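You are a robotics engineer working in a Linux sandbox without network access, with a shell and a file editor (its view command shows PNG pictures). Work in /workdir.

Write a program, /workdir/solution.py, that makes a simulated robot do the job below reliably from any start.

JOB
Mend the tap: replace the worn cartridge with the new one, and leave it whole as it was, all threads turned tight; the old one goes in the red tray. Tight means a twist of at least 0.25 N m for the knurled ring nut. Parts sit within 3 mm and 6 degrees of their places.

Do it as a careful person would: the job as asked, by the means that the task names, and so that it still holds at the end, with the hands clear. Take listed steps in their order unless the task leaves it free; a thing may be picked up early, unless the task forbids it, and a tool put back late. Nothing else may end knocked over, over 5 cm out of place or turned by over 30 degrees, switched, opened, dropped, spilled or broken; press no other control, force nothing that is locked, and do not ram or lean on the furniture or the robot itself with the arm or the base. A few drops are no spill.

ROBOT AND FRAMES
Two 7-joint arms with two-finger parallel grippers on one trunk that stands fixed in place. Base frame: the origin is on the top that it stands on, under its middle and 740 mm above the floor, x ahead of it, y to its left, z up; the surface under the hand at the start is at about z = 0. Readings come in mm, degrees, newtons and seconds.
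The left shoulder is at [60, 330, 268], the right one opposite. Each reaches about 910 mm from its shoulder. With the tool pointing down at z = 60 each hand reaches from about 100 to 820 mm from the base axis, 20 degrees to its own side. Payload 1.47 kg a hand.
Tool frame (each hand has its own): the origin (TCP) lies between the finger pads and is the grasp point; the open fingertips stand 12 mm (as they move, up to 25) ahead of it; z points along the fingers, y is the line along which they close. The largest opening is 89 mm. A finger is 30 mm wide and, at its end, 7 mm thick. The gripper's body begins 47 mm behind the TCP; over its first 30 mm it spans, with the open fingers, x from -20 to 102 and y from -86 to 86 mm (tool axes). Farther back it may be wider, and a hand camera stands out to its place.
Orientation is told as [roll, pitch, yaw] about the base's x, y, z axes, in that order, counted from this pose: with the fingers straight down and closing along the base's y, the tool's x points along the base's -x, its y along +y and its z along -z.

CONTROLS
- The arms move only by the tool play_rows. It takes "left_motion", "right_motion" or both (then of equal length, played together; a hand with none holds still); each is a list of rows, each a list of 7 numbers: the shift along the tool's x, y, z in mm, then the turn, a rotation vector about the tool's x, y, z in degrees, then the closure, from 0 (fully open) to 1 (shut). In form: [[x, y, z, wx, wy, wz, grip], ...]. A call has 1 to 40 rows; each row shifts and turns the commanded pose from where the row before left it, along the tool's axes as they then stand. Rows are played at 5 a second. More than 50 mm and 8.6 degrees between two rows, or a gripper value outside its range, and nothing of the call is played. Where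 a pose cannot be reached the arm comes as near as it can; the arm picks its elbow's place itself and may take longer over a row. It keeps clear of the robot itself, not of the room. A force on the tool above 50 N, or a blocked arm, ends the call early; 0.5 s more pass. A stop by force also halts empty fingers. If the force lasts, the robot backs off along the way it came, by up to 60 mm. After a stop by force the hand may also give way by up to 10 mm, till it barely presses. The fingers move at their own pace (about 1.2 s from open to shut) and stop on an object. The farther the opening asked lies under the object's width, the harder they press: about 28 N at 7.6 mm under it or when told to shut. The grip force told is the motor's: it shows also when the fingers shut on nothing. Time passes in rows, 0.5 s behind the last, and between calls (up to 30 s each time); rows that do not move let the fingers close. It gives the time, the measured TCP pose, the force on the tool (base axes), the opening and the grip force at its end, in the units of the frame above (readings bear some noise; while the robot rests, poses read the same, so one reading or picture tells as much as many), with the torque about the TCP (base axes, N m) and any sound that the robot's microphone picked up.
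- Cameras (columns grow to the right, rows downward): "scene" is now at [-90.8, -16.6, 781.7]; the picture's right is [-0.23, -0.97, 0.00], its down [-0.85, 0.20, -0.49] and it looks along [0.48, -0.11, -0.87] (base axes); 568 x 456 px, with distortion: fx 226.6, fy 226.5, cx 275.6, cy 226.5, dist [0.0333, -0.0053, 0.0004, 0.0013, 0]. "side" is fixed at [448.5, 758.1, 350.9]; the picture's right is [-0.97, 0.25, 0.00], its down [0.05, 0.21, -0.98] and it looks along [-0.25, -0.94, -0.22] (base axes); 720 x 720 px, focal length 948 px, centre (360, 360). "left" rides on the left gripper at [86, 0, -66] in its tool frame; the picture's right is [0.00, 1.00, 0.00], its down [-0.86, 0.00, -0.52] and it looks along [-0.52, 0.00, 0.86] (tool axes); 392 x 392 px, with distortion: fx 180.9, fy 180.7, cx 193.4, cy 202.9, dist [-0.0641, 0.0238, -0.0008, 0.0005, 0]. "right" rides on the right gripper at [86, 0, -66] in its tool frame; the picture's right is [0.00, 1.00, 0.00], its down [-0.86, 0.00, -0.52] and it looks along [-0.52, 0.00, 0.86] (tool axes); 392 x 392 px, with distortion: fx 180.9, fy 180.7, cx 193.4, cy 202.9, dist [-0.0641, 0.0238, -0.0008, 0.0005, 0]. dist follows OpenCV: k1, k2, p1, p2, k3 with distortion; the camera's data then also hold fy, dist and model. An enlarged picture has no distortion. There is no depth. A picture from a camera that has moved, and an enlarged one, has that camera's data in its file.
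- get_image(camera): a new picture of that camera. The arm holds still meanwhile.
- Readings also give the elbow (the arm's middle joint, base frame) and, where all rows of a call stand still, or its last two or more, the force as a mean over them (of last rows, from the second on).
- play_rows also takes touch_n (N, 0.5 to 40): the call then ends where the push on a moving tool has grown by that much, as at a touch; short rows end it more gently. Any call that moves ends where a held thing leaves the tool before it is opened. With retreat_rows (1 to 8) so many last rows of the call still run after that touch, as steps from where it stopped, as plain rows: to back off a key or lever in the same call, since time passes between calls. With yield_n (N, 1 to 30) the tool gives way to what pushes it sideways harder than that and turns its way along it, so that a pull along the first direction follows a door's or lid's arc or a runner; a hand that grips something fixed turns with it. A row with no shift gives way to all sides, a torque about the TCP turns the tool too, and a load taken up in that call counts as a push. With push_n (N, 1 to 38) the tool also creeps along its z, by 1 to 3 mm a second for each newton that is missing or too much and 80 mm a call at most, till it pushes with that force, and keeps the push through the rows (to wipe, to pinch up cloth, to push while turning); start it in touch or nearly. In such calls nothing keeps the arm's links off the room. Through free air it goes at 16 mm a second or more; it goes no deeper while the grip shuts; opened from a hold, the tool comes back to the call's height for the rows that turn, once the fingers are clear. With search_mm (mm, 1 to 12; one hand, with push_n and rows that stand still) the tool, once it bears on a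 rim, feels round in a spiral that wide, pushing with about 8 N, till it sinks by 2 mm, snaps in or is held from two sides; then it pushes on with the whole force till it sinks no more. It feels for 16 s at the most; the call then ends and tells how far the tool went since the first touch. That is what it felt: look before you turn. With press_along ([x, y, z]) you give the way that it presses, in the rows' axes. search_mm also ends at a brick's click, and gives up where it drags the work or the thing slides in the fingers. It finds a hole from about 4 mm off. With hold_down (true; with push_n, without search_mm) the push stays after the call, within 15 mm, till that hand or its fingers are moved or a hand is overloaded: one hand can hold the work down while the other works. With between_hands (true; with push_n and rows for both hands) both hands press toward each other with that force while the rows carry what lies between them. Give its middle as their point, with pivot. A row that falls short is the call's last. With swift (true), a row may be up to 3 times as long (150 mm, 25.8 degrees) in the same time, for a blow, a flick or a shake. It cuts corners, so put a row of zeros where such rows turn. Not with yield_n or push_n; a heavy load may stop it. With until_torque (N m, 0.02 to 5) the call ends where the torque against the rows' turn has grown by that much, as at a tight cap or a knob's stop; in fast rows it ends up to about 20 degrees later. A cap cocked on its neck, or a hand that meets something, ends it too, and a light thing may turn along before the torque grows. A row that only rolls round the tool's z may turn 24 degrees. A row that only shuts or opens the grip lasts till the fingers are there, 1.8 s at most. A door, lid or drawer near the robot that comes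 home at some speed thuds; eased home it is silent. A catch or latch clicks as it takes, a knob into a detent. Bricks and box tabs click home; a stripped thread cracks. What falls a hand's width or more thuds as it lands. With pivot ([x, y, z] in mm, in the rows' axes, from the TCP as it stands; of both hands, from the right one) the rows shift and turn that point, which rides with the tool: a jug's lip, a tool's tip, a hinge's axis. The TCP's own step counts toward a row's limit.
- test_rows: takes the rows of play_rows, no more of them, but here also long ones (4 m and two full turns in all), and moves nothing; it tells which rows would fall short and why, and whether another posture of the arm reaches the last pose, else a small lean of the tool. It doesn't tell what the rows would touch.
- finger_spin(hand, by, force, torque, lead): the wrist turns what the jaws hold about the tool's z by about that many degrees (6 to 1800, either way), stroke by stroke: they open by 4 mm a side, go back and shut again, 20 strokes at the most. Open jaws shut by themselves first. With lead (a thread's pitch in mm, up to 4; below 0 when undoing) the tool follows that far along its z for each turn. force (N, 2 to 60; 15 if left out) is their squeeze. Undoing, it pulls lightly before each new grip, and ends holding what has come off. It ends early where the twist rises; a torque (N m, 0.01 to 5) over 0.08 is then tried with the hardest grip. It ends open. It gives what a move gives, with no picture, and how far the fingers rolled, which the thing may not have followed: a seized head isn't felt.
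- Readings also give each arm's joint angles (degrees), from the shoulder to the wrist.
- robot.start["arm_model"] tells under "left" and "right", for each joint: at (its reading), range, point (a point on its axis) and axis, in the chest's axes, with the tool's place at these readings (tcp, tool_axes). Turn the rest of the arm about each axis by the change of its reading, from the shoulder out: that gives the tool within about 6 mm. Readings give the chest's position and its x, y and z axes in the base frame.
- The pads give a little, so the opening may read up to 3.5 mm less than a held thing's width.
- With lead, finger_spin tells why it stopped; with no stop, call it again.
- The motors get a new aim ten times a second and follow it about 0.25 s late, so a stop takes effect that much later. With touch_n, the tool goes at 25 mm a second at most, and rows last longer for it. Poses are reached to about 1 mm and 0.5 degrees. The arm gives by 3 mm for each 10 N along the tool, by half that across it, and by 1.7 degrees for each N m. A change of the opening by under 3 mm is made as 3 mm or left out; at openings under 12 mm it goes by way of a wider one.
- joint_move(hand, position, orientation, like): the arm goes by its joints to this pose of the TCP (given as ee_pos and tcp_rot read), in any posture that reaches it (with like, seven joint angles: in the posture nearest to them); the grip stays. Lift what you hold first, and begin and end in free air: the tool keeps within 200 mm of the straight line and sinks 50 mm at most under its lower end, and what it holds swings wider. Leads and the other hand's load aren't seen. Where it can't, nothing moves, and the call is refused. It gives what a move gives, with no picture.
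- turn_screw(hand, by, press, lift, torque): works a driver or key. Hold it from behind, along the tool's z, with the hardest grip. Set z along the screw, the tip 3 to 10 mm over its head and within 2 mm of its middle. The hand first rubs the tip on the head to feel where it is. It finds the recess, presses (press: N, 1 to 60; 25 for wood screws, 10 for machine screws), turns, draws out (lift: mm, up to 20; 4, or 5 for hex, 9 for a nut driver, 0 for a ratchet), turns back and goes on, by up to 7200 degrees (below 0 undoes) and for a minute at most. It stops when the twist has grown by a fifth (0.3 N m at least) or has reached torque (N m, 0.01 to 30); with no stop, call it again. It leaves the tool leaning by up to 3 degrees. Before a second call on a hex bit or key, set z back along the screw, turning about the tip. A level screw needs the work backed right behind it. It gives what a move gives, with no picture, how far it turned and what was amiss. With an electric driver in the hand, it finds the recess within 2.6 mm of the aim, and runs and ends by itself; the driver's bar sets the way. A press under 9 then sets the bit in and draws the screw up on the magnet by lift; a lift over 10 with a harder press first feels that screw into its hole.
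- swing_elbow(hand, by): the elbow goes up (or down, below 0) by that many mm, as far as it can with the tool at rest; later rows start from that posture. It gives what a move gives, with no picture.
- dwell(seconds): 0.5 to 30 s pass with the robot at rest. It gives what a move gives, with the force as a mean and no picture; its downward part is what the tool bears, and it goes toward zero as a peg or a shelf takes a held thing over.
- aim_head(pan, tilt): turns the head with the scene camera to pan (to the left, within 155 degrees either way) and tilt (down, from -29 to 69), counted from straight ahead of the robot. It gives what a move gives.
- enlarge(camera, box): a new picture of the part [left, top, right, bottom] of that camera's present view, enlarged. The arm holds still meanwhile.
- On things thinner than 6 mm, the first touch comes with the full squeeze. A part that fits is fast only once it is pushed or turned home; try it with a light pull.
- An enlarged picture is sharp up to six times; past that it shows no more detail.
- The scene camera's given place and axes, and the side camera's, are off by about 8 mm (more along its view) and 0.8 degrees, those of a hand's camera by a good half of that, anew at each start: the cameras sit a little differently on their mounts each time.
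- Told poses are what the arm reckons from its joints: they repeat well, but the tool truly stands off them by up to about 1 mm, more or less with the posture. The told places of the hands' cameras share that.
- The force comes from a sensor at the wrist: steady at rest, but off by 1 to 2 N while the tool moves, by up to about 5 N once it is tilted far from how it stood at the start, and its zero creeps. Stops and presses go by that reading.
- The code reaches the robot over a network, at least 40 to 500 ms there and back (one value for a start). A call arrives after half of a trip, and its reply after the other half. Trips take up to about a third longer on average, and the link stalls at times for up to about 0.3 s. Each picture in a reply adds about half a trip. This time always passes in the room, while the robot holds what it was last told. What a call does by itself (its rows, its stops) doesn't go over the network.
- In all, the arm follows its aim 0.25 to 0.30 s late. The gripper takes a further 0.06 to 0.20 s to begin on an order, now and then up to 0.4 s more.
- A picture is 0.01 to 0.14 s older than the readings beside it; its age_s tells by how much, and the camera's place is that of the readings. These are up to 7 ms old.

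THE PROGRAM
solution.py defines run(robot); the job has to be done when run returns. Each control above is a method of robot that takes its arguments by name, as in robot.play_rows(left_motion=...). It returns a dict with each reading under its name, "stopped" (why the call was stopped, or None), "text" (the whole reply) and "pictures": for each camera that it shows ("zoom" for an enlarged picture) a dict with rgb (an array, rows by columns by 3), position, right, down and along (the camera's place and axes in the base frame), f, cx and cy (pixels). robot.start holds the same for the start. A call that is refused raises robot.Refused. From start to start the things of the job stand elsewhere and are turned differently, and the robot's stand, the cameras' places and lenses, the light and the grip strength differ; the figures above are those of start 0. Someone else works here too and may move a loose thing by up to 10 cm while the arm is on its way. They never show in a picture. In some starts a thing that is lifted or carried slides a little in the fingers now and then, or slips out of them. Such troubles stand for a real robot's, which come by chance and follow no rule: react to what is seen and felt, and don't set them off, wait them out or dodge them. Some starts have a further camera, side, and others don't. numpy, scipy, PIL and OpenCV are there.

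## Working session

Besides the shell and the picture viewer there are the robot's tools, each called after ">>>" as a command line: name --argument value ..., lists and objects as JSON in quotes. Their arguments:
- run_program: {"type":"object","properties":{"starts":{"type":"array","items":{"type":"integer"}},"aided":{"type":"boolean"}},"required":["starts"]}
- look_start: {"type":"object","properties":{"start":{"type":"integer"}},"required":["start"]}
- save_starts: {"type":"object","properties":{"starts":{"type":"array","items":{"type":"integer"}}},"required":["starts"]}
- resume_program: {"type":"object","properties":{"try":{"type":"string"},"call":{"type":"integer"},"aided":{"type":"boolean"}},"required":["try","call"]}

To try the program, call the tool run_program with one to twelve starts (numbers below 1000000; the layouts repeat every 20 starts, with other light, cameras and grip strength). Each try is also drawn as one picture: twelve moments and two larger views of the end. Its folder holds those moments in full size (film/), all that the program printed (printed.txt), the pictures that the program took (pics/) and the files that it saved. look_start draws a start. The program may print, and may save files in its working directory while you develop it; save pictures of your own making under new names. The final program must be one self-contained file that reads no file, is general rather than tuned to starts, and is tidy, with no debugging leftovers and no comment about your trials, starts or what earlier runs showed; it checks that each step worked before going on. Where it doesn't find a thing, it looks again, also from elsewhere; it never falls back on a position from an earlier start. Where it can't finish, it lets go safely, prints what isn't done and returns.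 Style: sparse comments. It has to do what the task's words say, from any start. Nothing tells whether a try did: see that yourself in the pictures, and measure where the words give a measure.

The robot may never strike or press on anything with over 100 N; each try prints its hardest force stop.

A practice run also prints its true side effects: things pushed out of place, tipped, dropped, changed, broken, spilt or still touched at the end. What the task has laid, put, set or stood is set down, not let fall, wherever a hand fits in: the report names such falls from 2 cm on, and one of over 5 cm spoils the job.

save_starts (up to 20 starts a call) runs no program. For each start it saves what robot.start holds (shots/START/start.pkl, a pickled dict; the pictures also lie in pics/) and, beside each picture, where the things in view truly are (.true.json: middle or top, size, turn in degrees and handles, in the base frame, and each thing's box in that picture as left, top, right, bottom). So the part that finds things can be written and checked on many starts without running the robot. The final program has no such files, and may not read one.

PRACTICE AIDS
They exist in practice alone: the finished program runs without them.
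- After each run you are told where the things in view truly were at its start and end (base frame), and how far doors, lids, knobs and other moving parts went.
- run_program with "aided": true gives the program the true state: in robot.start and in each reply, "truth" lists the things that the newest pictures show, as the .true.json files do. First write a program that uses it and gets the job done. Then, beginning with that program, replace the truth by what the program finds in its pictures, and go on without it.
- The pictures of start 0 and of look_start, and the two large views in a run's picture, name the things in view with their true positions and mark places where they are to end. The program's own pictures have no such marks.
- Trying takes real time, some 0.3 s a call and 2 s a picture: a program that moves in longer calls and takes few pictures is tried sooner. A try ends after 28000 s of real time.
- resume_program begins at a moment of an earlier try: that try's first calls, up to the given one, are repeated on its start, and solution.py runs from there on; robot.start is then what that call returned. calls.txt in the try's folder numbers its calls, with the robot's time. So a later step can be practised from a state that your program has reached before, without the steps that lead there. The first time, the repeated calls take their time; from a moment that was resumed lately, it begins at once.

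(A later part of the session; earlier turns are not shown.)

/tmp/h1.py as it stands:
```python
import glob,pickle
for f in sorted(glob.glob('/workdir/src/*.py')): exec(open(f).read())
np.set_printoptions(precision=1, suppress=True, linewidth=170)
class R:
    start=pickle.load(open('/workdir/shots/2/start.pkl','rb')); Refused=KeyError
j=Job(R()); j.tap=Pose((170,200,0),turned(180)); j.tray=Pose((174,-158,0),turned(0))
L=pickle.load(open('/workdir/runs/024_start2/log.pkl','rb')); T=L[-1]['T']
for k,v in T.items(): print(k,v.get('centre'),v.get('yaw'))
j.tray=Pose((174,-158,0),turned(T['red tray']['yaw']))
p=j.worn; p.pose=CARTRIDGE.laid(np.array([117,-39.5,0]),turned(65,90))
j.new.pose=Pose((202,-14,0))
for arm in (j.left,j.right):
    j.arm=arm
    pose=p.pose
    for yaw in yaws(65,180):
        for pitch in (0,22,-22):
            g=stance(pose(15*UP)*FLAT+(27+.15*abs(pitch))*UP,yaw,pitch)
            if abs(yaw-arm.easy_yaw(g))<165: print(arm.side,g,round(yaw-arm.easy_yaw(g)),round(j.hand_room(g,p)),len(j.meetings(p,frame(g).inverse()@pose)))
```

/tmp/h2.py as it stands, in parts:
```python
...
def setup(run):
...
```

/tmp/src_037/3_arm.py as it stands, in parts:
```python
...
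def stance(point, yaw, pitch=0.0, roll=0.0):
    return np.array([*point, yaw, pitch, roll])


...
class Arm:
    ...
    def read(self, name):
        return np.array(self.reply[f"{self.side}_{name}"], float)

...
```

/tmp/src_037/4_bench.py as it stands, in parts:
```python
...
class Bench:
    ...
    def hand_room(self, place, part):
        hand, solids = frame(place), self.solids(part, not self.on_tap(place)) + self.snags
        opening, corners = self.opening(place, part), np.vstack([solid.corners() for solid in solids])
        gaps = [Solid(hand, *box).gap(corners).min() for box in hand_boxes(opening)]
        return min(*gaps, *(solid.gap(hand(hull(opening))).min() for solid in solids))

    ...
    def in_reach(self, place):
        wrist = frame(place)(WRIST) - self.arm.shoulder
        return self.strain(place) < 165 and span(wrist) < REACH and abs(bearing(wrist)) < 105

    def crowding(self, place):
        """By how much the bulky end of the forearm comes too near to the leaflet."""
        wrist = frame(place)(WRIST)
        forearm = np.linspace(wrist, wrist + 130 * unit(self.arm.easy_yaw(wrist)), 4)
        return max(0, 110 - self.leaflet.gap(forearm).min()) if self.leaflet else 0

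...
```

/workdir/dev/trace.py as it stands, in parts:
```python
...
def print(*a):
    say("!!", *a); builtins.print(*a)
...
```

```bash
cd /workdir; sed -n 271,530p src/6_job.py; cat dev/trace.py; cat lg
```

```text
        options = [(self.placing(seat.origin, yaw), 5 * abs(wrap(yaw - best))) for yaw in choices]
        yaw = self.approach(options, lift, part)[3]
        self.inspect(part)
        if part.facing is not None:
            yaw += wrap(seat.heading - arm.hold.heading - yaw)
        goal = self.placing(seat.origin, yaw)
        if part is self.nut:
            goal = raised(goal, THREAD)
        arm.reach(raised(goal, lift - 5), within=0.4)
        zero, arm.sounds = arm.force, ""
        arm.move(goal, step=3, touch_n=3)
        arm.bear(goal[2], {self.nut: 5, self.new: 28}.get(part, 16), zero)
        if arm.position[2] > goal[2] + 6:
            arm.move(raised(goal, lift), step=7)
            raise Mishap("it does not go on")
        arm.relax()
        if part is self.nut:
            self.tighten()
        self.release(part)
        part.pose = seat
        if part is not self.nut:
            self.press(part)
        arm.move(raised(arm.aim, 205 - arm.aim[2]), step=20)
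        self.check_seat(part)

    def press(self, part):
        """Press a part home with the fingertips."""
        arm = self.arm
        goal = stance(self.tap((part.seat + part.shape.height + FINGERTIPS) * UP), arm.aim[3])
        arm.reach(raised(goal, 12))
        arm.jaws(part.tips)
        zero = arm.force
        arm.move(raised(goal, -4), step=2, touch_n=3)
        if "snap" not in arm.sounds:
            arm.bear(goal[2] - 4, 24 if part is self.new else 40, zero)
        proud = arm.position[2] - goal[2]
        arm.move(raised(arm.measured, 10), step=10)
        arm.jaws(part.opening)
        if proud > 2 or not (proud > -2 if part is self.new else "snap" in arm.sounds):
            raise Mishap("it is not home")

    def check_seat(self, part):
        seat = self.seat(part)
        if part is self.new:
            options = [(stance(self.tap(205 * UP), yaw), abs(wrap(yaw - seat.heading - 180))) for yaw in yaws()]
            self.approach(options, 0, part)
        view = self.arm.zoom(seat(0.6 * part.shape.height * UP), 45)
        pose = self.sight(part, seat, (3, 3, 0), "xy", view)
        if pose and part is self.new:
            pose = find_lug(view, pose)
        if not pose or span(pose.origin - seat.origin) > 2.5 or abs(wrap(pose.heading - seat.heading)) > 4.5:
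            raise Mishap("it does not sit right")

    def free_hand(self):
        """Let go of what is still held, where it rests or else on the table, and raise the hand."""
        arm, part = self.arm, self.arm.held
        arm.aim = arm.measured
        arm.rest(8)
        if part and arm.width > 3 and not arm.move(raised(arm.aim, -8), step=2, touch_n=3):
            self.park(part)
        elif part:
            self.release(part)
        arm.move(raised(arm.aim, max(0, 205 - arm.aim[2])), step=20)

    def free_hands(self):
        for arm in (self.arm, self.other):
            if arm is self.arm or arm.held:
                self.use(arm)
                self.free_hand()
        for arm in (self.right, self.left):
            if arm.twisted:
                self.use(arm)
                point = np.array([190.0, 0.0, 300.0])
                if not self.travel(stance(point, arm.easy_yaw(point))):
                    self.stow(arm)
                arm.untwist(point)
        self.stow(self.right)
        self.arm = self.left

    def meetings(self, part, hold):
        """Stances of both hands in which the other one takes a part so held from its top, best first."""
        pairs, side = [], self.other.sign
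        boxes = [Solid(BASE, *box) for box in hand_boxes(girth(part.shape, hold))]
        body = np.vstack([hull(part.opening), hull(part.width)])
        for turn in range(0, 360, 180 if part is self.lever else 15):
            grip = Pose(part.grip * UP, turned(turn))
            taker = hold @ grip
            gap = min(box.gap(taker(body)).min() for box in boxes)
            for pitch in around(45, 15):
                take = stance(MEETING * [1, side, 1], 180 * side, pitch, 90 * side)
                giver = frame(take) @ taker.inverse()
                if gap > 3 and abs(giver.axes[2, 0]) < 0.82 and giver.tilt < 115:
                    roll, tilt, yaw = Rotation.from_matrix(giver.axes).as_euler("xyz", degrees=True)
                    easy = self.arm.easy_yaw(giver.origin)
                    cost = 10 * max(0, 15 - gap) + abs(pitch) + abs(tilt) + giver.tilt + 0.3 * abs(wrap(yaw - easy))
                    pairs.append((cost, stance(giver.origin, easy + wrap(yaw - easy), tilt, roll), take, grip))
        return [pair[1:] for pair in sorted(pairs, key=lambda pair: pair[0])]

    def hand_over(self, part):
        """Pass a fallen part to the other hand, so that this one holds it from its top."""
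        giver, taker = self.arm, self.other
        for give, take, grip in self.meetings(part, giver.hold)[:8]:
            if self.hand_room(backed(give, 40), part) > 20 and self.travel(give, [backed(give, 40)]):
                break
        else:
            raise NoRoom("it cannot be passed to the other hand")
        giver.reach(give)
        self.arm, taker.opening = taker, part.opening
        if not self.travel(backed(take, 90), [take]):
            raise NoRoom("the other hand cannot get at it")
        if not taker.move(take, step=10, touch_n=6):
            taker.reach(take)
            taker.jaws(0)
        if abs(taker.width - part.width) > 3:
            taker.jaws(part.opening)
            taker.move(backed(take, 90), step=15)
            raise Mishap("the other hand did not get it")
        taker.held, taker.hold, giver.held = part, grip.inverse(), None
        giver.jaws(giver.width + 20)
        giver.move(backed(give, 40), step=15)
        taker.move(backed(take, 90), step=15)
        self.stow(giver)

    def is_handy(self, part):
        """Whether the part stands where the left hand can take it from above."""
        near = 200 < span(part.pose.origin - self.left.shoulder) < 650 or self.on_tap(part.pose.origin)
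        return near and part.pose.tilt < 5 and max(self.hand_room(goal, part) for goal, _ in self.grips(part)) > 3

    def drags(self, part):
        """A shift that frees a part, and stances over it from which the shut fingertips can draw it so."""
        skin = part.pose(part.shape.skin)
        tops = part.pose(np.outer((15, 47) if part.shape is CARTRIDGE else 12, UP)) * FLAT + skin[:, 2].max() * UP
        shadow = skin * FLAT + (skin[:, 2].min() + 5) * UP
        shifts = np.vstack([length * unit(np.arange(0, 360, 20)) for length in (50, 25)])
        rooms = np.minimum([self.room(shadow + share * shifts[:, None], part) for share in (0.2, 0.5, 1)], 25)
        goals = [raised(backed(stance(top, yaw, pitch), FINGERTIPS), 4 + abs(pitch) / 5)
                 for top, yaw, pitch in itertools.product(tops, yaws(step=30), around(44, 22))]
        goals = [goal for goal in goals if self.in_reach(goal) and self.hand_room(goal, part) > 3]
        for shift in shifts[np.argsort(-rooms.sum(0) - 4 * rooms.min(0) - rooms[-1])[:12]]:
            options = [(goal, abs(goal[4]) + 0.3 * abs(unit(goal[3] + 90) @ shift)) for goal in goals
                       if all(self.hand_room(goal + stance(share * shift, 0), part) > 3 for share in (0.5, 1))]
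            if options:
                break
        return shift, options

    def drag(self, part):
        arm = self.arm
        arm.jaws(0)
        shift, options = self.drags(part)
        goal = self.approach(options, 60, part)
        if not arm.move(goal, step=5, touch_n=4):
            arm.move(raised(goal, -25), step=2.5, touch_n=4)
        arm.move(arm.aim + stance(shift, 0), step=4, push_n=7, press_along=list(TOOL @ -arm.hand.axes[2]))
        arm.aim = arm.measured
        arm.move(raised(arm.aim, 5))
        arm.move(backed(arm.aim, 60), step=15)
        part.pose = Pose(shift) @ part.pose

    def pick_up(self, part):
        self.grasp(part, self.awkward_grips)
        if self.arm.width < 4:
            raise Mishap("the hand missed it")
        self.arm.move(backed(self.arm.aim, 50), step=7)

    def retrieve(self, part):
        """Get a part out of an awkward place; if it lies flat on its side or its top, turn it upright."""
        for means, arm in itertools.product((self.pick_up, self.drag), (self.left, self.right)):
            self.use(arm)
            with contextlib.suppress(NoRoom):
                means(part)
                break
        else:
            raise NoRoom("no hand can get at it")
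        flat = min(abs(part.pose.tilt - 90), 180 - part.pose.tilt) < 12
        if arm.held and flat and self.meetings(part, arm.hold):
            self.hand_over(part)

    def recover(self, part):
        for _ in range(6):
            self.free_hands()
            self.search(part)
            if span(part.pose.origin - self.tray.origin) < 150:
                self.find_tray()
            if self.is_handy(part):
                return
            self.retrieve(part)
        raise Mishap("it does not stand")

    def transfer(self, part, finish):
        for attempt in range(8):
            try:
                if attempt or not part.pose:
                    self.recover(part)
                self.take(part)
                self.snags = []
                return finish(part)
            except Mishap as trouble:
                print(f"{part.name}: {trouble}")
                if isinstance(trouble, NoRoom) and part is self.worn and self.is_scrapped():
                    return self.free_hands()
        raise GiveUp(f"the {part.name} could not be handled")

    def is_scrapped(self):
        part = self.worn
        return part.pose and part not in (self.left.held, self.right.held) and self.in_tray(part.pose(20 * UP))

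    def check_scrap(self):
        part = self.worn
        self.overlook(part.pose.origin, part)
        self.find_tray()
        self.overlook(part.pose.origin, part)
        if not self.sight(part, part.pose, (10, 10, 0)):
            self.search(part)
        if not self.is_scrapped():
            part.pose = None
            self.transfer(part, self.scrap)

    def steps(self):
        return [("take the lever off", self.lever, self.park),
                ("take the dome off", self.dome, self.park),
                ("unscrew the ring nut", self.nut, self.park),
                ("put the worn cartridge in the tray", self.worn, self.scrap),
                ("fit the new cartridge", self.new, self.mount),
                ("tighten the ring nut", self.nut, self.mount),
                ("snap the dome on", self.dome, self.mount),
                ("snap the lever on", self.lever, self.mount)]

    def withdraw(self):
        """Leave both hands empty and high over the bench."""
        if self.left.held or self.right.held:
            with contextlib.suppress(*self.troubles):
                self.free_hands()
        for self.arm in (self.left, self.right):
            arm = self.arm
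            with contextlib.suppress(*self.troubles):
                arm.aim = arm.measured
                if arm.held:
                    arm.move(raised(arm.aim, -arm.aim[2]), step=5, touch_n=3)
                    self.release(arm.held)
                arm.move(raised(arm.aim, max(0, 300 - arm.aim[2])))


def run(robot):
    job = Job(robot)
    steps = job.steps()
    try:
        job.survey()
        while steps:
            job.transfer(*steps[0][1:])
            steps.pop(0)
        job.check_scrap()
    except job.troubles as trouble:
        undone = ", ".join(step[0] for step in steps) or "check that the worn cartridge is in the tray"
        print(f"Stopped: {trouble}. Not done: {undone}.")
    job.withdraw()


# ---- development tracing ----
import pickle, builtins, traceback, time, zlib
np.set_printoptions(precision=1, suppress=True, linewidth=200)
LOG, TRUTH, JOB, VERBOSE = [], {}, [], False
NAMES = {"lever": "mixer lever", "dome": "chrome dome", "ring nut": "knurled ring nut", "worn cartridge": "worn cartridge", "new cartridge": "new cartridge"}
def say(*a):
    open("log.txt", "a").write(" ".join(map(str, a)) + "\n")
def print(*a):
    say("!!", *a); builtins.print(*a)
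def true_pose(name):
    t = TRUTH.get(NAMES.get(name, name))
    if not t: return None
    off = {"lever": 33.5, "new cartridge": 1.5, "worn cartridge": 1.5}.get(name, 0)
    return Pose(np.array([*t["centre"][:2], t["foot_top_z"][0]]) - off * unit(t["yaw"] - 90), turned(t["yaw"] - 90))
def versus(name, pose):
    t = true_pose(name)
    if t is None or pose is None: return ""
    T = TRUTH[NAMES.get(name, name)]
    if T["tilt"] > 8: return f"TILTED {T['centre']} {T['tilt']} yaw {T['yaw']} z {T['foot_top_z']}"
    return f"err {pose.origin - t.origin}" + (f" {wrap(pose.heading - t.heading):.1f}deg" if name in ("lever", "new cartridge") else "") + (f" tilt {T['tilt']}" if T["tilt"] > 1 else "")
class Spy:
    def __init__(s, robot): s.robot, s.start, s.Refused, s.n = robot, robot.start, robot.Refused, 0; s.note(robot.start)
    def note(s, r):
        t = r.get("truth") or []
        if isinstance(t, dict): t = t.get("things", [])
        TRUTH.update({x["name"]: x for x in t})
    def __getattr__(s, name):
        def call(**kw):
            if HOOK: HOOK[0](s, name, kw)
            r = getattr(s.robot, name)(**kw); s.n += 1
            if r.get("pictures"): s.note(r)
            extra = [l for l in r["text"].split("\n") if not l.startswith(("t:", "left_", "right_", "chest", "head", "every row", "left j", "right j"))]
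            if VERBOSE and "right_elbow" in r and JOB and JOB[0].arm is JOB[0].right and name != "test_rows": say(f"   #{s.n} {name} R {r['right_ee_pos']} {r['right_tcp_rot']} elbow {r['right_elbow']} w {r['right_gripper_width']} F {r['right_contact_force']} Lq {r['left_joint angles']} Le {r['left_elbow']}")
            if STACK and STACK[-1] == "snug": TW.append(round(r["left_ft_torque"][2], 2))
            if name == "test_rows": extra = [l[:130] for l in extra]
            extra = [l for l in extra if not l.startswith(("stops so far", "hardest press")) and "joints allow" not in l and "asked" not in l and name != "swing_elbow" and name not in ("get_image", "enlarge")]
            if extra: say(f"   #{s.n} {name}", [e[:230] for e in extra])
            for p in (r.get("pictures") or {}).values():
                LOG.append({"tag": "/".join(STACK[-3:]), "n": s.n, "pic": p, "T": dict(TRUTH), "error": JOB[0].arm.error, "green": JOB[0].arm.green, "aim": JOB[0].arm.measured, "tap": JOB[0].tap and (JOB[0].tap.origin, JOB[0].tap.heading), "kind": name})
            return r
        return call
STACK, HOOK, SCORES, TW = [], [], [], []
_fit = fit
def fit(*a, **k):
    r = _fit(*a, **k); SCORES.append(round(float(r[1]), 2)); return r
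_fits = fits
def fits(*a, **k):
    r = _fits(*a, **k)
    if len(a[4]) > 1: SCORES.append([round(float(max(s for _, s in r[i::2])), 2) for i in (0, 1)])
    return r
def state():
    a = JOB[0].arm
    return f"#{a.robot.n} t={a.reply['t']:.0f} at {a.side[0]} {a.measured} F={a.force} w={a.width}"
def traced(cls, name, after=None, quiet=False):
    inner = getattr(cls, name)
    def outer(self, *a, **k):
        part = next((x for x in a if isinstance(x, Part)), None)
        STACK.append(name + (":" + part.name.split()[0] if part and len(STACK) < 2 else "")); t0 = time.time(); del SCORES[:]
        try:
            r = inner(self, *a, **k)
            if not quiet: say("  " * (len(STACK) - 1) + name, part.name if part else "", after(self, r, part, a) if after else state(), f"[{time.time() - t0:.0f}s]" if time.time() - t0 > 15 else "")
            return r
        except Exception as e:
            if not getattr(e, "told", 0): say("  " * (len(STACK) - 1) + name, "RAISED", repr(e), state(), SCORES); e.told = 1
            raise
        finally: STACK.pop()
    setattr(cls, name, outer)
def flat_err(pose, name, shift=0):
    t = TRUTH.get(name)
    return None if not (pose and t) else (pose(np.array([shift, 0, 0])) - t["centre"])[:2]
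traced(Bench, "lay_out", lambda s, r, p, a: f"views {len(a[0])} tap {s.tap and (s.tap.origin, round(s.tap.heading))} {flat_err(s.tap, 'chrome dome')} tray {s.tray and s.tray.origin} {flat_err(s.tray, 'red tray')} leaflet {s.leaflet and s.leaflet.pose.origin} new {s.new.pose and s.new.pose.origin} {flat_err(s.new.pose, 'new cartridge')}")
traced(Bench, "calibrate", lambda s, r, p, a: f"error {s.arm.error} tap {s.tap.origin} {s.tap.heading:.1f} {flat_err(s.tap, 'chrome dome')}")
traced(Bench, "sight", lambda s, r, p, a: f"{SCORES} {r and r.origin} {r and round(r.heading, 1)} {versus(p.name, r)}")
traced(Bench, "approach", lambda s, r, p, a: f"{r} strain {r[3] - s.arm.easy_yaw(r):.0f} room {s.hand_room(r, p):.0f} q {s.arm.read('joint angles')}")
traced(Bench, "stow", lambda s, r, p, a: f"{a[0].side} {a[0].measured} q {a[0].read('joint angles')} left {s.left.measured} q {s.left.read('joint angles')} right {s.right.measured} q {s.right.read('joint angles')} w {s.right.width}")
traced(Arm, "untwist", lambda s, r, p, a: f"{s.side} {s.measured} q {s.read('joint angles')}")
traced(Arm, "bear", lambda s, r, p, a: f"to {a[0]:.1f} dF {s.force - a[2]} {state()}")
traced(Job, "inspect", lambda s, r, p, a: f"hold {s.arm.hold.origin} {s.arm.hold.heading:.1f} {versus(p.name, s.arm.hand @ s.arm.hold)}")
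traced(Job, "find_lug", lambda s, r, p, a: versus(p.name, p.pose))
traced(Job, "find_tray", lambda s, r, p, a: f"moved {r:.0f} {flat_err(s.tray, 'red tray')}")
traced(Job, "snug", lambda s, r, p, a: f"{r} T {TW} {state()}")
traced(Finder, "identify", lambda s, r, p, a: f"at {a[0]} {SCORES} -> {r[1]:.2f} " + (f"{(p.shape.middle(r[0]), round(r[0].tilt), round(bearing(r[0].axes[:, 2])))} {versus(p.name, r[0])}" if r[1] > 0.33 else ""))
traced(Finder, "left_on_tap", lambda s, r, p, a: f"{r} {SCORES} {r and p.pose.origin} {TRUTH.get(NAMES[p.name])}")
traced(Finder, "search", lambda s, r, p, a: f"{TRUTH.get(NAMES[p.name])}")
for n in ("transfer", "drag", "retrieve", "hand_over", "free_hands", "check_scrap", "grasp", "regrip", "release", "press", "check_seat", "recover", "survey"): traced(Job, n)
for n in ("take", "park", "scrap", "mount"): traced(Job, n, quiet=True)
_init = Job.__init__
def init(self, robot): JOB.append(self); _init(self, robot)
Job.__init__ = init
_run = run
def run(robot):
    try: _run(Spy(robot))
    except Exception: say("!!EXC", traceback.format_exc())
    finally: open("log.pkl", "wb").write(pickle.dumps(LOG))
#!/bin/sh
# lg run [from] [count]
grep -v "test_rows\|^  File\|^    [~^]\|play_rows R\|swing_elbow R" runs/$1/log.txt | cut -c1-${W:-210} | tail -n +${2:-13} | head -${3:-200}
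```

```bash
cd /workdir; W=230 ./lg 037_start122 1 400 | grep -n "" | sed -n '30,140p' | grep -v "sight\|inspect" | cut -c1-230
```

```text
31:    approach dome [239.8  50.1  26.1  92.7   0.1   0. ] strain -30 room 25 q [ 51.4 -16.3   6.1 153.9   2.8  42.3 -32.1] 
32:    release dome #101 t=133 at l [239.3  49.6  26.   92.7   0.1   0.2] F=[-0.4 -0.2 -0.6] w=65.2 
34:transfer dome #103 t=134 at l [238.7  49.7  86.8  92.7   0.2   0.1] F=[-0.5 -0.2 -0.6] w=65.2 [39s]
35:      approach ring nut [170.2 200.3 132.  134.4   0.    0. ] strain 4 room 54 q [ 40.4 -70.3   7.7 169.2   7.3  81.1  -3.6] 
36:    grasp ring nut #115 t=149 at l [170.2 199.6 132.2 134.5   0.1  -0.2] F=[ 4.1  0.4 -0.6] w=45.4 
37:    regrip  #120 t=157 at l [170.  200.1 132.3  50.4  -0.2   0. ] F=[-0.4  0.5 -0.6] w=44.6 
38:    regrip  #127 t=170 at l [170.  200.5 132.9  50.3  -0.3   0. ] F=[-1.2  0.1 -0.8] w=45.4 
39:    regrip  #135 t=185 at l [170.2 200.7 133.6  50.5  -0.2   0. ] F=[-1.2 -0.5 -0.5] w=43.6 
40:    regrip  #142 t=199 at l [170.  200.6 133.8  50.3  -0.1   0. ] F=[ 1.  -0.3 -0.8] w=44.6 
41:    regrip  #148 t=211 at l [170.1 200.6 134.4  50.3  -0.4  -0.2] F=[ 1.  -0.1 -0.1] w=44.6 
42:    regrip  #156 t=226 at l [170.  200.2 134.9  50.6  -0.3   0.1] F=[-0.4  0.1 -0.2] w=43.6 
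43:    regrip  #163 t=239 at l [169.8 200.3 135.8  50.4   0.    0.2] F=[-4.3  0.9  1.5] w=44.6 
47:   #170 play_rows ['heard: thud', 'stopped in row 7 (left hand): the held thing left the tool; the commanded pose is now the measured one']
48:    approach RAISED Mishap('stopped in row 7 (left hand): the held thing left the tool; the commanded pose is now the measured one') #170 t=257 at l [ 390.4 -125.3  113.5  126.     0.1   -0.2] F=[-0.5 -0.4 -0.6] w=4.3 []
49:!! ring nut: stopped in row 7 (left hand): the held thing left the tool; the commanded pose is now the measured one
50:      release ring nut #172 t=262 at l [ 390.3 -125.3  113.6  126.     0.1   -0.2] F=[-0.5 -0.5 -0.5] w=63.7 
51:      stow  right [ 469.9 -304.7  329.9  -40.    -0.2   -0.1] q [  22.1  -13.9  -16.1  114.2   -4.1   79.2 -132.8] left [ 390.1 -124.6  204.5  126.     0.1   -0.2] q [ 23.5  22.1  36.2  96.7 -14.4  65.7   9.6] right [ 469.9 -30
52:    free_hands  #175 t=263 at l [ 390.1 -124.6  204.5  126.     0.1   -0.2] F=[-0.2 -0.1 -0.8] w=63.7 
53:      approach ring nut [ 390.4 -125.5  200.   120.     0.     0. ] strain -6 room 89 q [ 23.   22.8  36.8  96.9 -15.   65.2   4.1] 
54:        approach ring nut [ 377.4 -129.1  200.   210.     0.     0. ] strain 85 room 74 q [35.2 19.7 23.4 97.9 -8.6 64.3 91. ] 
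55:      identify ring nut at [ 377.4 -129.1    0. ] [[0.73, 0.74]] -> 0.69 (array([ 365.7, -127.2,   22.2]), 90, -169) TILTED [365.0, -128.0, 23.0] 90 yaw -79.0 z [0.0, 46.0] 
56:    search ring nut {'name': 'knurled ring nut', 'centre': [365.0, -128.0, 23.0], 'size': [44.0, 44.0, 18.0], 'yaw': -79.0, 'tilt': 90, 'foot_top_z': [0.0, 46.0]} 
57:        approach ring nut [ 365.7 -127.2   30.2  100.8    0.     0. ] strain -23 room 24 q [ 24.1  29.6  36.  107.5 -22.4  50.   -7.9] 
58:      grasp ring nut #195 t=293 at l [ 365.2 -127.    30.8  100.9   -0.4   -0.2] F=[ 0.   0.2 -0.7] w=18.0 [16s]
59:        stow  left [289.8 399.4 330.8 179.8   0.2   0.1] q [ -6.3 -47.8  -6.5 138.2  -4.7  89.3 -10.9] left [289.8 399.4 330.8 179.8   0.2   0.1] q [ -6.3 -47.8  -6.5 138.2  -4.7  89.3 -10.9] right [ 289.4 -100.7  329.5 -179.7 
60:      hand_over ring nut #221 t=337 at r [ 289.4 -100.7  329.5 -179.7   45.   -89.5] F=[ 0.  -0.1  0.6] w=43.9 [74s]
61:    retrieve ring nut #221 t=337 at r [ 289.4 -100.7  329.5 -179.7   45.   -89.5] F=[ 0.  -0.1  0.6] w=43.9 [94s]
62:        approach ring nut [ 415.  -100.    24.  -147.1    0.     0. ] strain 0 room 38 q [ -4.1   1.1  37.2 136.4  -1.   42.4   1. ] 
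63:        release ring nut #230 t=363 at r [ 415.8  -99.1   24.  -147.2    0.3    0. ] F=[-0.1 -0.3  0.1] w=56.5 
65:      stow  right [ 469.7 -304.5  329.6  -40.    -0.3   -0.2] q [  -4.8  -13.6    7.5  114.4    1.4   79.  -137.7] left [289.8 399.4 330.8 179.8   0.2   0.1] q [ -6.3 -47.8  -6.5 138.2  -4.7  89.3 -10.9] right [ 469.7 -304.5  3
66:    free_hands  #238 t=342 at l [289.8 399.4 330.8 179.8   0.2   0.1] F=[-0.2 -0.6 -0.5] w=37.4 [36s]
67:      approach ring nut [415.9 -99.1 200.  120.    0.    0. ] strain -10 room 59 q [ 23.8  20.6  30.8  98.2 -11.3  64.5  -1.8] 
68:        approach ring nut [416.4 -98.3 200.  210.    0.    0. ] strain 80 room 45 q [34.3 18.6 18.2 98.8 -6.2 63.6 84.5] 
69:      identify ring nut at [416.4 -98.3   0. ] [[0.81, 0.82]] -> 0.81 (array([417.1, -98.7,   8.9]), 180, -1) TILTED [415.0, -99.0, 100.0] 179 yaw 32.0 z [90.0, 109.0] 
70:    search ring nut {'name': 'knurled ring nut', 'centre': [415.0, -99.0, 100.0], 'size': [44.0, 44.0, 18.0], 'yaw': 32.0, 'tilt': 179, 'foot_top_z': [90.0, 109.0]} 
71:        approach ring nut [417.1 -98.7  30.3 150.   22.    0. ] strain 20 room 28 q [ 35.7  16.4  14.6 129.4 -40.   17.5  55.9] 
72:      grasp ring nut #255 t=403 at l [417.  -98.6  30.5 150.3  22.2   0.2] F=[-0.6 -0.6 -0.1] w=43.9 
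73:        stow  left [289.3 399.3 329.5 180.1  -0.1   0. ] q [ -2.2 -48.1  -8.9 138.3  -6.7  89.6  -8.1] left [289.3 399.3 329.5 180.1  -0.1   0. ] q [ -2.2 -48.1  -8.9 138.3  -6.7  89.6  -8.1] right [ 289.6  -99.9  330.3 -179.9 
74:      hand_over ring nut #277 t=443 at r [ 289.6  -99.9  330.3 -179.9   30.4  -89.9] F=[0.1 0.2 0.3] w=43.9 [54s]
75:    retrieve ring nut #277 t=443 at r [ 289.6  -99.9  330.3 -179.9   30.4  -89.9] F=[0.1 0.2 0.3] w=43.9 [69s]
76:        approach ring nut [ 415.  -100.    24.  -147.1    0.     0. ] strain 0 room 38 q [ -3.    1.5  35.9 136.3  -1.   42.6   0.7] [15s]
77:        release ring nut #288 t=474 at r [ 415.3  -99.6   24.1 -147.    -0.3    0.2] F=[-0.2  0.  -0.1] w=56.5 
79:      stow  right [ 468.6 -306.   330.3  -40.3    0.1    0.1] q [   2.4  -13.5    0.8  114.4    0.4   79.2 -136.6] left [289.3 399.3 329.5 180.1  -0.1   0. ] q [ -2.2 -48.1  -8.9 138.3  -6.7  89.6  -8.1] right [ 468.6 -306.   3
80:    free_hands  #295 t=450 at l [289.3 399.3 329.5 180.1  -0.1   0. ] F=[ 0.  -0.6 -1. ] w=64.1 [37s]
81:      approach ring nut [415.3 -99.7 200.  120.    0.    0. ] strain -10 room 59 q [27.3 20.1 26.8 98.1 -9.9 64.4 -2.9] 
82:        approach ring nut [416.4 -98.9 200.  210.    0.    0. ] strain 80 room 45 q [37.5 18.5 14.8 98.6 -5.2 63.4 83.9] 
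83:      identify ring nut at [416.4 -98.9   0. ] [[0.9, 0.91]] -> 0.90 (array([416.6, -99.2,   8.9]), 0, 0) err [0.6 0.8 0. ] 
84:    search ring nut {'name': 'knurled ring nut', 'centre': [416.0, -100.0, 9.0], 'size': [44.0, 44.0, 18.0], 'yaw': -119.0, 'tilt': 0, 'foot_top_z': [0.0, 18.0]} 
85:  recover ring nut #304 t=494 at l [415.9 -99.6 199.3 210.    0.    0.1] F=[-0.5 -0.5 -0.9] w=64.1 [279s]
86:      approach ring nut [416.6 -99.2  24.  104.5   0.    0. ] strain -25 room 30 q [ 27.8  29.   25.3 106.1 -16.   48.4 -14.5] 
88:    grasp RAISED Mishap('it is not where it was') #308 t=505 at l [415.2 -99.3  83.  104.5   0.    0.1] F=[-0.6 -0.2 -0.6] w=56.2 [0.07]
89:!! ring nut: it is not where it was
90:      stow  right [ 468.6 -306.   330.3  -40.3    0.1    0.1] q [   2.4  -13.5    0.8  114.3    0.4   79.2 -136.6] left [415.5 -99.7 205.2 104.5   0.1   0.1] q [ 25.9  19.8  28.3  97.9 -10.1  64.8 -18.3] right [ 468.6 -306.   3
91:    free_hands  #312 t=509 at l [415.5 -99.7 205.2 104.5   0.1   0.1] F=[-0.7 -0.5 -1.1] w=56.2 
92:      approach ring nut [416.6 -99.2 200.  120.    0.    0. ] strain -10 room 59 q [27.6 19.8 26.  98.4 -9.4 64.  -3.7] 
93:        approach ring nut [397.2 -84.8 200.  210.    0.    0. ] strain 81 room 30 q [ 36.7  14.   15.6 104.7  -4.4  61.6  84. ] 
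94:      identify ring nut at [397.2 -84.8   0. ] [[0.2, 0.25]] -> 0.00  
95:      approach ring nut [ 344. -116.  200.  120.    0.    0.] strain -2 room 91 q [ 32.5  14.2  27.4 105.6  -7.6  62.    2.9] 
96:        approach ring nut [ 331.8 -101.6  200.   210.     0.     0. ] strain 88 room 55 q [ 39.5   9.6  19.4 110.5  -3.7  60.4  90.5] 
97:      identify ring nut at [ 331.8 -101.6    0. ] [[0.37, 0.4]] -> 0.00  
98:      approach ring nut [396.  -4. 290. 150.   0.   0.] strain 15 room 25 q [ 30.1  -1.   14.5 107.8   0.3  73.   14.7] 
99:        approach ring nut [400.2  -3.1 290.   60.    0.    0. ] strain -76 room 27 q [ 29.9  -0.5  14.4 107.2   0.3  73.3 -75.8] 
100:      identify ring nut at [400.2  -3.1   0. ] [[0.36, 0.55]] -> 0.00  
101:      approach ring nut [436.   0. 290.  30.   0.   0.] strain -109 room 19 q [  28.     4.3   13.7  101.8   -0.9   74.  -108.1] 
102:        approach ring nut [ 276.4 -106.3  200.   120.     0.     0. ] strain 4 room 125 q [ 40.1   5.3  24.1 115.9  -2.4  59.3   5.2] 
103:          approach ring nut [489.4 -48.9 200.   90.    0.    0. ] strain -49 room 26 q [ 26.5  21.9  17.9  94.   -7.4  65.2 -44. ] 
104:        identify ring nut at [489.4 -48.9   0. ] [[0.87, 0.88]] -> 0.84 (array([489.3, -49.6,   8.9]), 0, 0) err [ 0.3 -0.6  0. ] 
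105:      identify ring nut at [449.6  -6.3   0. ] [[0.87, 0.88]] -> 0.84 (array([489.3, -49.6,   8.9]), 0, 0) err [ 0.3 -0.6  0. ] [20s]
106:    search ring nut {'name': 'knurled ring nut', 'centre': [489.0, -49.0, 9.0], 'size': [44.0, 44.0, 18.0], 'yaw': -118.0, 'tilt': 0, 'foot_top_z': [0.0, 18.0]} [65s]
107:  recover ring nut #354 t=565 at l [490.  -49.  200.7  89.8  -0.1  -0.1] F=[-0.5 -0.4 -0.9] w=56.2 [69s]
108:      approach ring nut [489.3 -49.6  24.   90.8   0.    0. ] strain -48 room 13 q [ 27.4  30.3  16.2 101.6 -10.9  49.8 -40.7] 
110:   #361 play_rows ['the left forearm leant on something, up to 58 N', 'stopped in row 4 (left hand): the arm was blocked (forearm on something outside); the commanded pose is now the measured one']
111:    grasp RAISED Mishap('stopped in row 4 (left hand): the arm was blocked (forearm on something outside); the commanded pose is now the measured one') #361 t=578 at l [499.2 -55.5  57.2  90.8   1.   -2. ] F=[-0.9 -0.5 -1.5] w
112:!! ring nut: stopped in row 4 (left hand): the arm was blocked (forearm on something outside); the commanded pose is now the measured one
113:   #362 play_rows ['the left forearm leant on something, up to 5 N']
114:   #363 play_rows ['the left forearm leant on something, up to 5 N']
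115:      stow  right [ 468.6 -305.9  330.3  -40.3    0.1    0.1] q [   2.4  -13.5    0.8  114.3    0.4   79.2 -136.6] left [498.1 -55.5 204.8  90.7   1.1  -2. ] q [ 26.2  22.1  18.3  93.6  -8.2  63.4 -42.6] right [ 468.6 -305.9  
116:    free_hands  #365 t=582 at l [498.1 -55.5 204.8  90.7   1.1  -2. ] F=[-0.6 -0.6 -1.1] w=56.2 
117:      approach ring nut [489.3 -48.3 200.   90.    0.    0. ] strain -49 room 25 q [ 25.7  21.7  18.6  94.6  -7.4  64.9 -44. ] 
118:        approach ring nut [490.4 -47.4 290.  180.    0.    0. ] strain 41 room 22 q [34.3 19.2  8.7 82.2 -2.9 78.7 43. ] 
119:      identify ring nut at [490.4 -47.4   0. ] [[0.92, 0.93]] -> 0.92 (array([489. , -48.9,   8.9]), 0, 0) err [0.  0.1 0. ] 
120:    search ring nut {'name': 'knurled ring nut', 'centre': [489.0, -49.0, 9.0], 'size': [44.0, 44.0, 18.0], 'yaw': -118.0, 'tilt': 0, 'foot_top_z': [0.0, 18.0]} 
121:  recover ring nut #375 t=592 at l [490.2 -47.8 289.7 179.9   0.    0.1] F=[-0.6 -0.6 -1.2] w=56.2 [15s]
122:      approach ring nut [489.  -48.9  24.   89.    0.    0. ] strain -50 room 11 q [ 25.8  30.1  17.9 102.4 -11.6  49.3 -42. ] 
124:   #382 play_rows ['the left forearm leant on something, up to 57 N', 'stopped in row 4 (left hand): the arm was blocked (forearm on something outside); the commanded pose is now the measured one']
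125:    grasp RAISED Mishap('stopped in row 4 (left hand): the arm was blocked (forearm on something outside); the commanded pose is now the measured one') #382 t=607 at l [499.7 -56.4  57.8  89.    1.3  -2. ] F=[-0.8 -0.5 -2.4] w
126:!! ring nut: stopped in row 4 (left hand): the arm was blocked (forearm on something outside); the commanded pose is now the measured one
127:   #383 play_rows ['the left forearm leant on something, up to 6 N']
128:   #384 play_rows ['the left forearm leant on something, up to 5 N']
129:      stow  right [ 468.6 -305.9  330.3  -40.3    0.1    0.1] q [   2.4  -13.5    0.7  114.3    0.4   79.2 -136.6] left [498.7 -56.2 204.3  89.    1.3  -1.9] q [ 24.8  22.4  20.   93.5  -8.8  63.2 -44. ] right [ 468.6 -305.9  
130:    free_hands  #386 t=611 at l [498.7 -56.2 204.3  89.    1.3  -1.9] F=[-0.3 -0.5 -1.2] w=56.2 
131:      approach ring nut [488.9 -49.  200.   90.    0.    0. ] strain -49 room 26 q [ 24.6  22.1  20.   94.3  -8.   65.2 -43.6] 
132:        approach ring nut [489.8 -48.2 290.  180.    0.    0. ] strain 41 room 22 q [33.4 19.3  9.9 82.2 -3.2 78.8 43.1] 
133:      identify ring nut at [489.8 -48.2   0. ] [[0.92, 0.92]] -> 0.91 (array([489.1, -48.9,   8.9]), 0, 0) err [0.1 0.1 0. ] 
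134:    search ring nut {'name': 'knurled ring nut', 'centre': [489.0, -49.0, 9.0], 'size': [44.0, 44.0, 18.0], 'yaw': -118.0, 'tilt': 0, 'foot_top_z': [0.0, 18.0]} 
135:  recover ring nut #396 t=620 at l [489.8 -47.8 289.3 179.7  -0.1   0. ] F=[-0.4 -0.4 -0.9] w=56.2 [15s]
136:      approach ring nut [489.1 -48.9  24.   97.6   0.    0. ] strain -41 room 11 q [ 25.9  30.3  17.8 102.2 -11.8  49.5 -33.2] 
138:   #404 play_rows ['the left forearm leant on something, up to 57 N', 'stopped in row 4 (left hand): the arm was blocked (forearm on something outside); the commanded pose is now the measured one']
139:    grasp RAISED Mishap('stopped in row 4 (left hand): the arm was blocked (forearm on something outside); the commanded pose is now the measured one') #404 t=636 at l [499.8 -55.5  58.2  97.7   1.7  -1.3] F=[-0.4 -0.3 -0.8] w
140:!! ring nut: stopped in row 4 (left hand): the arm was blocked (forearm on something outside); the commanded pose is now the measured one
```

```bash
cd /workdir; cat /tmp/h2.py; cat /tmp/k2.py; cat /tmp/k3.py; cat dev/drop.py
```

```text
exec(open('/tmp/h1.py').read().split("L=pickle")[0])
def setup(run):
    L=pickle.load(open(f'/workdir/runs/{run}/log.pkl','rb')); T=L[-1]['T']
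    j.tap=Pose(L[-1]['tap'][0],turned(L[-1]['tap'][1])); t=T['red tray']; j.tray=Pose(np.array(t['centre'])*FLAT,turned(t['yaw']))
    import re
    txt=open(f'/workdir/runs/{run}/log.txt').read()
    lf=np.array(re.findall(r'leaflet \[(.*?)\]',txt)[-1].split(),float); j.leaflet=Solid(Pose(lf,turned(T['leaflet']['yaw']+90,27)),(0,-225,-100),(200,225,305))
    for p,n in zip(j.parts,('mixer lever','chrome dome','knurled ring nut','worn cartridge','new cartridge')):
        t=T.get(n); p.pose=None
        if t and t['tilt']<5:
            off={"mixer lever": 33.5, "new cartridge": 1.5, "worn cartridge": 1.5}.get(n, 0)
            p.pose=Pose(np.array([*t['centre'][:2],t['foot_top_z'][0]])-off*unit(t['yaw']-90),turned(t['yaw']-90))
    return L
def table(p,grips):
    for arm in (j.left,j.right):
        j.arm=arm; rows=[]
        for g,c in grips(p):
            st=g[3]-arm.easy_yaw(g); w=frame(g)(WRIST)-arm.shoulder
            if abs(st)<165: rows.append((round(j.hand_room(g,p),1),g,round(st),round(span(w)),round(bearing(w)),c))
        for r in sorted(rows,key=lambda r:-r[0])[:6]: print(arm.side,*r)
exec(open('/tmp/h2.py').read())
import re,os
s=pickle.load(open('/workdir/shots/1/start.pkl','rb'))
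def chain(q,side='left'):
    m=s['arm_model'][side]; P=np.array(m['point']+[m['tcp']],float); A=np.array(m['axis'],float)
    for i in range(7):
        Rm=Rotation.from_rotvec(np.radians(q[i]-m['at'][i])*A[i]).as_matrix()
        P[i+1:]=(P[i+1:]-P[i])@Rm.T+P[i]; A[i+1:]=A[i+1:]@Rm.T
    return P+[0,0,268],A
rows=[]
for run in sorted(os.listdir('runs')):
    if run[:3] not in ('029','030','035'): continue
    txt=open(f'runs/{run}/log.txt').read()
    T=pickle.load(open(f'runs/{run}/log.pkl','rb'))[-1]['T']['leaflet']
    # true leaflet: a sheet 420 wide whose top edge is at 265
    n=unit(T['yaw']+90); c=np.array(T['centre'])*FLAT
    lf=np.array(re.findall(r'leaflet \[(.*?)\]',txt)[-1].split(),float); leaf=Solid(Pose(lf,turned(T['yaw']+90,27)),(0,-225,-100),(200,225,305))
    for m in re.finditer(r'approach (.*?) \[(.*?)\] strain .*? q \[(.*?)\]',txt):
        g=np.array(m[2].split(),float); q=np.array(m[3].split(),float); P,A=chain(q)
        if span(P[-1]-g[:3])>45: continue
        w=P[5]+g[:3]-P[-1]
        model=frame(g)(WRIST)+85*unit(j.left.easy_yaw(g))
        rows.append((round(leaf.gap(w)),round(leaf.gap(model)),round(np.linalg.norm(w-model)),run,m[1],g,q[2]))
rows.sort(key=lambda r:r[0])
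for r in rows[:14]: print(*r)
print('low ones')
for r in [r for r in rows if r[5][2]<160][:25]: print(*r)
exec(open('/tmp/h2.py').read())
import re,os
s=pickle.load(open('/workdir/shots/1/start.pkl','rb'))
def chain(q,side='left'):
    m=s['arm_model'][side]; P=np.array(m['point']+[m['tcp']],float); A=np.array(m['axis'],float)
    for i in range(7):
        Rm=Rotation.from_rotvec(np.radians(q[i]-m['at'][i])*A[i]).as_matrix()
        P[i+1:]=(P[i+1:]-P[i])@Rm.T+P[i]; A[i+1:]=A[i+1:]@Rm.T
    return P+[0,0,268],A
rows=[]
for run in sorted(os.listdir('runs')):
    if run[:3] not in ('029','030','035'): continue
    txt=open(f'runs/{run}/log.txt').read()
    T=pickle.load(open(f'runs/{run}/log.pkl','rb'))[-1]['T']['leaflet']
    # true leaflet: a sheet 420 wide whose top edge is at 265
    n=unit(T['yaw']+90); c=np.array(T['centre'])*FLAT
    lf=np.array(re.findall(r'leaflet \[(.*?)\]',txt)[-1].split(),float); leaf=Solid(Pose(lf,turned(T['yaw']+90,27)),(0,-225,-100),(200,225,305))
    for m in re.finditer(r'approach (.*?) \[(.*?)\] strain .*? q \[(.*?)\]',txt):
        g=np.array(m[2].split(),float); q=np.array(m[3].split(),float); P,A=chain(q)
        if span(P[-1]-g[:3])>45: continue
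        w=P[5]+g[:3]-P[-1]
        model=frame(g)(WRIST)+85*unit(j.left.easy_yaw(g))
        side=unit(j.left.easy_yaw(g)-90); b=w+75*A[5]; true=Solid(Pose(c-96.5*n,turned(T['yaw']+90,27)),(0,-210,0),(10,210,297))
        rows.append((round(true.gap(b)),round(leaf.gap(b)),round(leaf.gap(model+75*side)),round(A[5]@side,2),run,m[1],g,q[2])); continue
        rows.append((round(leaf.gap(w)),round(leaf.gap(model)),round(np.linalg.norm(w-model)),run,m[1],g,q[2]))
rows.sort(key=lambda r:r[2])
for r in rows[:22]: print(*r)

# test: let a carried part go at a random moment, as a slip would
RNG, DROP = [], {"left": None, "count": 0}
def dropper(spy, name, kw):
    if name != "play_rows" or not JOB: return
    if not RNG: RNG.append(np.random.default_rng(zlib.crc32(np.round(spy.start["left_ee_pos"], 1).tobytes()) + SEED))
    job = JOB[0]; arm = job.left; rng = RNG[0]
    if "left_motion" not in kw or not arm.held or any(s.split(":")[0] in ("unscrew", "tighten", "regrip", "bear", "recover", "snug") for s in STACK) or arm.opening > 0 or "until_torque" in kw:
        return
    rows = kw["left_motion"]
    if DROP.get("step") is not STEP[0]:
        DROP["step"] = STEP[0]; DROP["left"] = rng.uniform(5, 380) if rng.random() < CHANCE else None
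    if DROP["left"] is None or max(abs(r[5]) for r in rows) > 7.5 and max(np.linalg.norm(r[:3]) for r in rows) < 1: return
    for k, row in enumerate(rows):
        DROP["left"] -= np.linalg.norm(row[:3]) * (np.linalg.norm(row[:3]) > 1.9)
        if DROP["left"] < 0:
            DROP["left"] = None; DROP["count"] += 1
            g = 1 - (arm.width + 9) / WIDEST
            r = spy.robot.play_rows(left_motion=rows[:k + 1] + [[0, 0, 0, 0, 0, 0, g], [0, 0, 0, 0, 0, 0, g], [0, 0, 0, 0, 0, 0, g], [0, 0, 0, 0, 0, 0, 1]], **{a: b for a, b in kw.items() if a != "left_motion"})
            spy.n += 1; arm.reply = {**arm.reply, **r}; arm.aim = arm.measured
            say("#### DROP", arm.held.name, "/".join(STACK), state())
            raise Mishap("the held thing left the tool")
HOOK.append(dropper)
STEP, SEED, CHANCE = [None], 1, 0.4
_transfer = Job.transfer
def transfer(self, *a):
    STEP[0] = object(); return _transfer(self, *a)
Job.transfer = transfer
```

```bash
cd /workdir; ./mk dev/trace.py; cat /tmp/h1.py | head -20; cat > /tmp/m1.py <<'E'
exec(open('/tmp/h2.py').read())
L=setup('037_start122')
print(j.tap.origin,j.tap.heading,j.leaflet.pose.origin,j.leaflet.pose.heading, L[0]['T']['leaflet'], L[-1]['T']['leaflet'])
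for g in [(489,-49,84,90.8),(489,-49,57,90.8),(489,-49,24,90.8),(415,-100,24,104),(390,-125,24,126),(432,-50,24,120),(415,-75,24,120)]:
    g=stance(g[:3],g[3]); print(g, round(110-j.crowding(g)))
for pitch in (22,-22,44,-44):
  for yaw in (30,60,90,120,150,180,210,240):
    g=stance((489,-49,30),yaw,pitch); print(pitch,yaw, round(110-j.crowding(g)), round(j.hand_room(g,j.nut)), j.in_reach(g))
E
python3 /tmp/m1.py; grep -h "leant" runs/*/log.txt | wc -l; grep -l "leant" runs/*/log.txt
```

```text
import glob,pickle
for f in sorted(glob.glob('/workdir/src/*.py')): exec(open(f).read())
np.set_printoptions(precision=1, suppress=True, linewidth=170)
class R:
    start=pickle.load(open('/workdir/shots/2/start.pkl','rb')); Refused=KeyError
j=Job(R()); j.tap=Pose((170,200,0),turned(180)); j.tray=Pose((174,-158,0),turned(0))
L=pickle.load(open('/workdir/runs/024_start2/log.pkl','rb')); T=L[-1]['T']
for k,v in T.items(): print(k,v.get('centre'),v.get('yaw'))
j.tray=Pose((174,-158,0),turned(T['red tray']['yaw']))
p=j.worn; p.pose=CARTRIDGE.laid(np.array([117,-39.5,0]),turned(65,90))
j.new.pose=Pose((202,-14,0))
for arm in (j.left,j.right):
    j.arm=arm
    pose=p.pose
    for yaw in yaws(65,180):
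        for pitch in (0,22,-22):
            g=stance(pose(15*UP)*FLAT+(27+.15*abs(pitch))*UP,yaw,pitch)
            if abs(yaw-arm.easy_yaw(g))<165: print(arm.side,g,round(yaw-arm.easy_yaw(g)),round(j.hand_room(g,p)),len(j.meetings(p,frame(g).inverse()@pose)))
[170.2 200.3   0. ] 179.35584479327017 [310.  231.5   0. ] 2.0 {'name': 'leaflet', 'centre': [413.0, 230.0, 133.0], 'size': [420.0, 193.0, 265.0], 'yaw': -89.0, 'tilt': 0, 'foot_top_z': [0.0, 265.0]} {'name': 'leaflet', 'centre': [418.0, 225.0, 133.0], 'size': [420.0, 193.0, 265.0], 'yaw': -88.0, 'tilt': 0, 'foot_top_z': [0.0, 265.0]}
[489.  -49.   84.   90.8   0.    0. ] 70
[489.  -49.   57.   90.8   0.    0. ] 47
[489.  -49.   24.   90.8   0.    0. ] 30
[ 415. -100.   24.  104.    0.    0.] 97
[ 390. -125.   24.  126.    0.    0.] 110
[432. -50.  24. 120.   0.   0.] 58
[415. -75.  24. 120.   0.   0.] 83
22 30 -6 -34 True
22 60 -5 -45 True
22 90 -3 -50 True
22 120 7 -52 True
22 150 41 -29 True
22 180 78 -10 True
22 210 96 0 True
22 240 92 -16 True
-22 30 96 0 True
-22 60 92 21 True
-22 90 72 37 True
-22 120 52 5 True
-22 150 24 -34 True
-22 180 1 -31 True
-22 210 -6 -34 True
-22 240 -5 -49 True
44 30 -23 -107 True
44 60 -35 -76 True
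44 90 -39 -92 True
44 120 17 -79 True
44 150 76 -39 True
44 180 110 -11 True
44 210 110 8 True
44 240 110 15 True
-44 30 110 8 True
-44 60 110 17 True
-44 90 110 33 False
-44 120 110 -39 False
-44 150 69 -109 False
-44 180 -5 -116 False
-44 210 -23 -107 True
-44 240 -35 -76 True
62
runs/014_start10/log.txt
runs/020_start4/log.txt
runs/021_start12/log.txt
runs/022_start1/log.txt
runs/022_start8/log.txt
runs/025_start2/log.txt
runs/031_start13/log.txt
runs/035_start1/log.txt
runs/037_start122/log.txt
```

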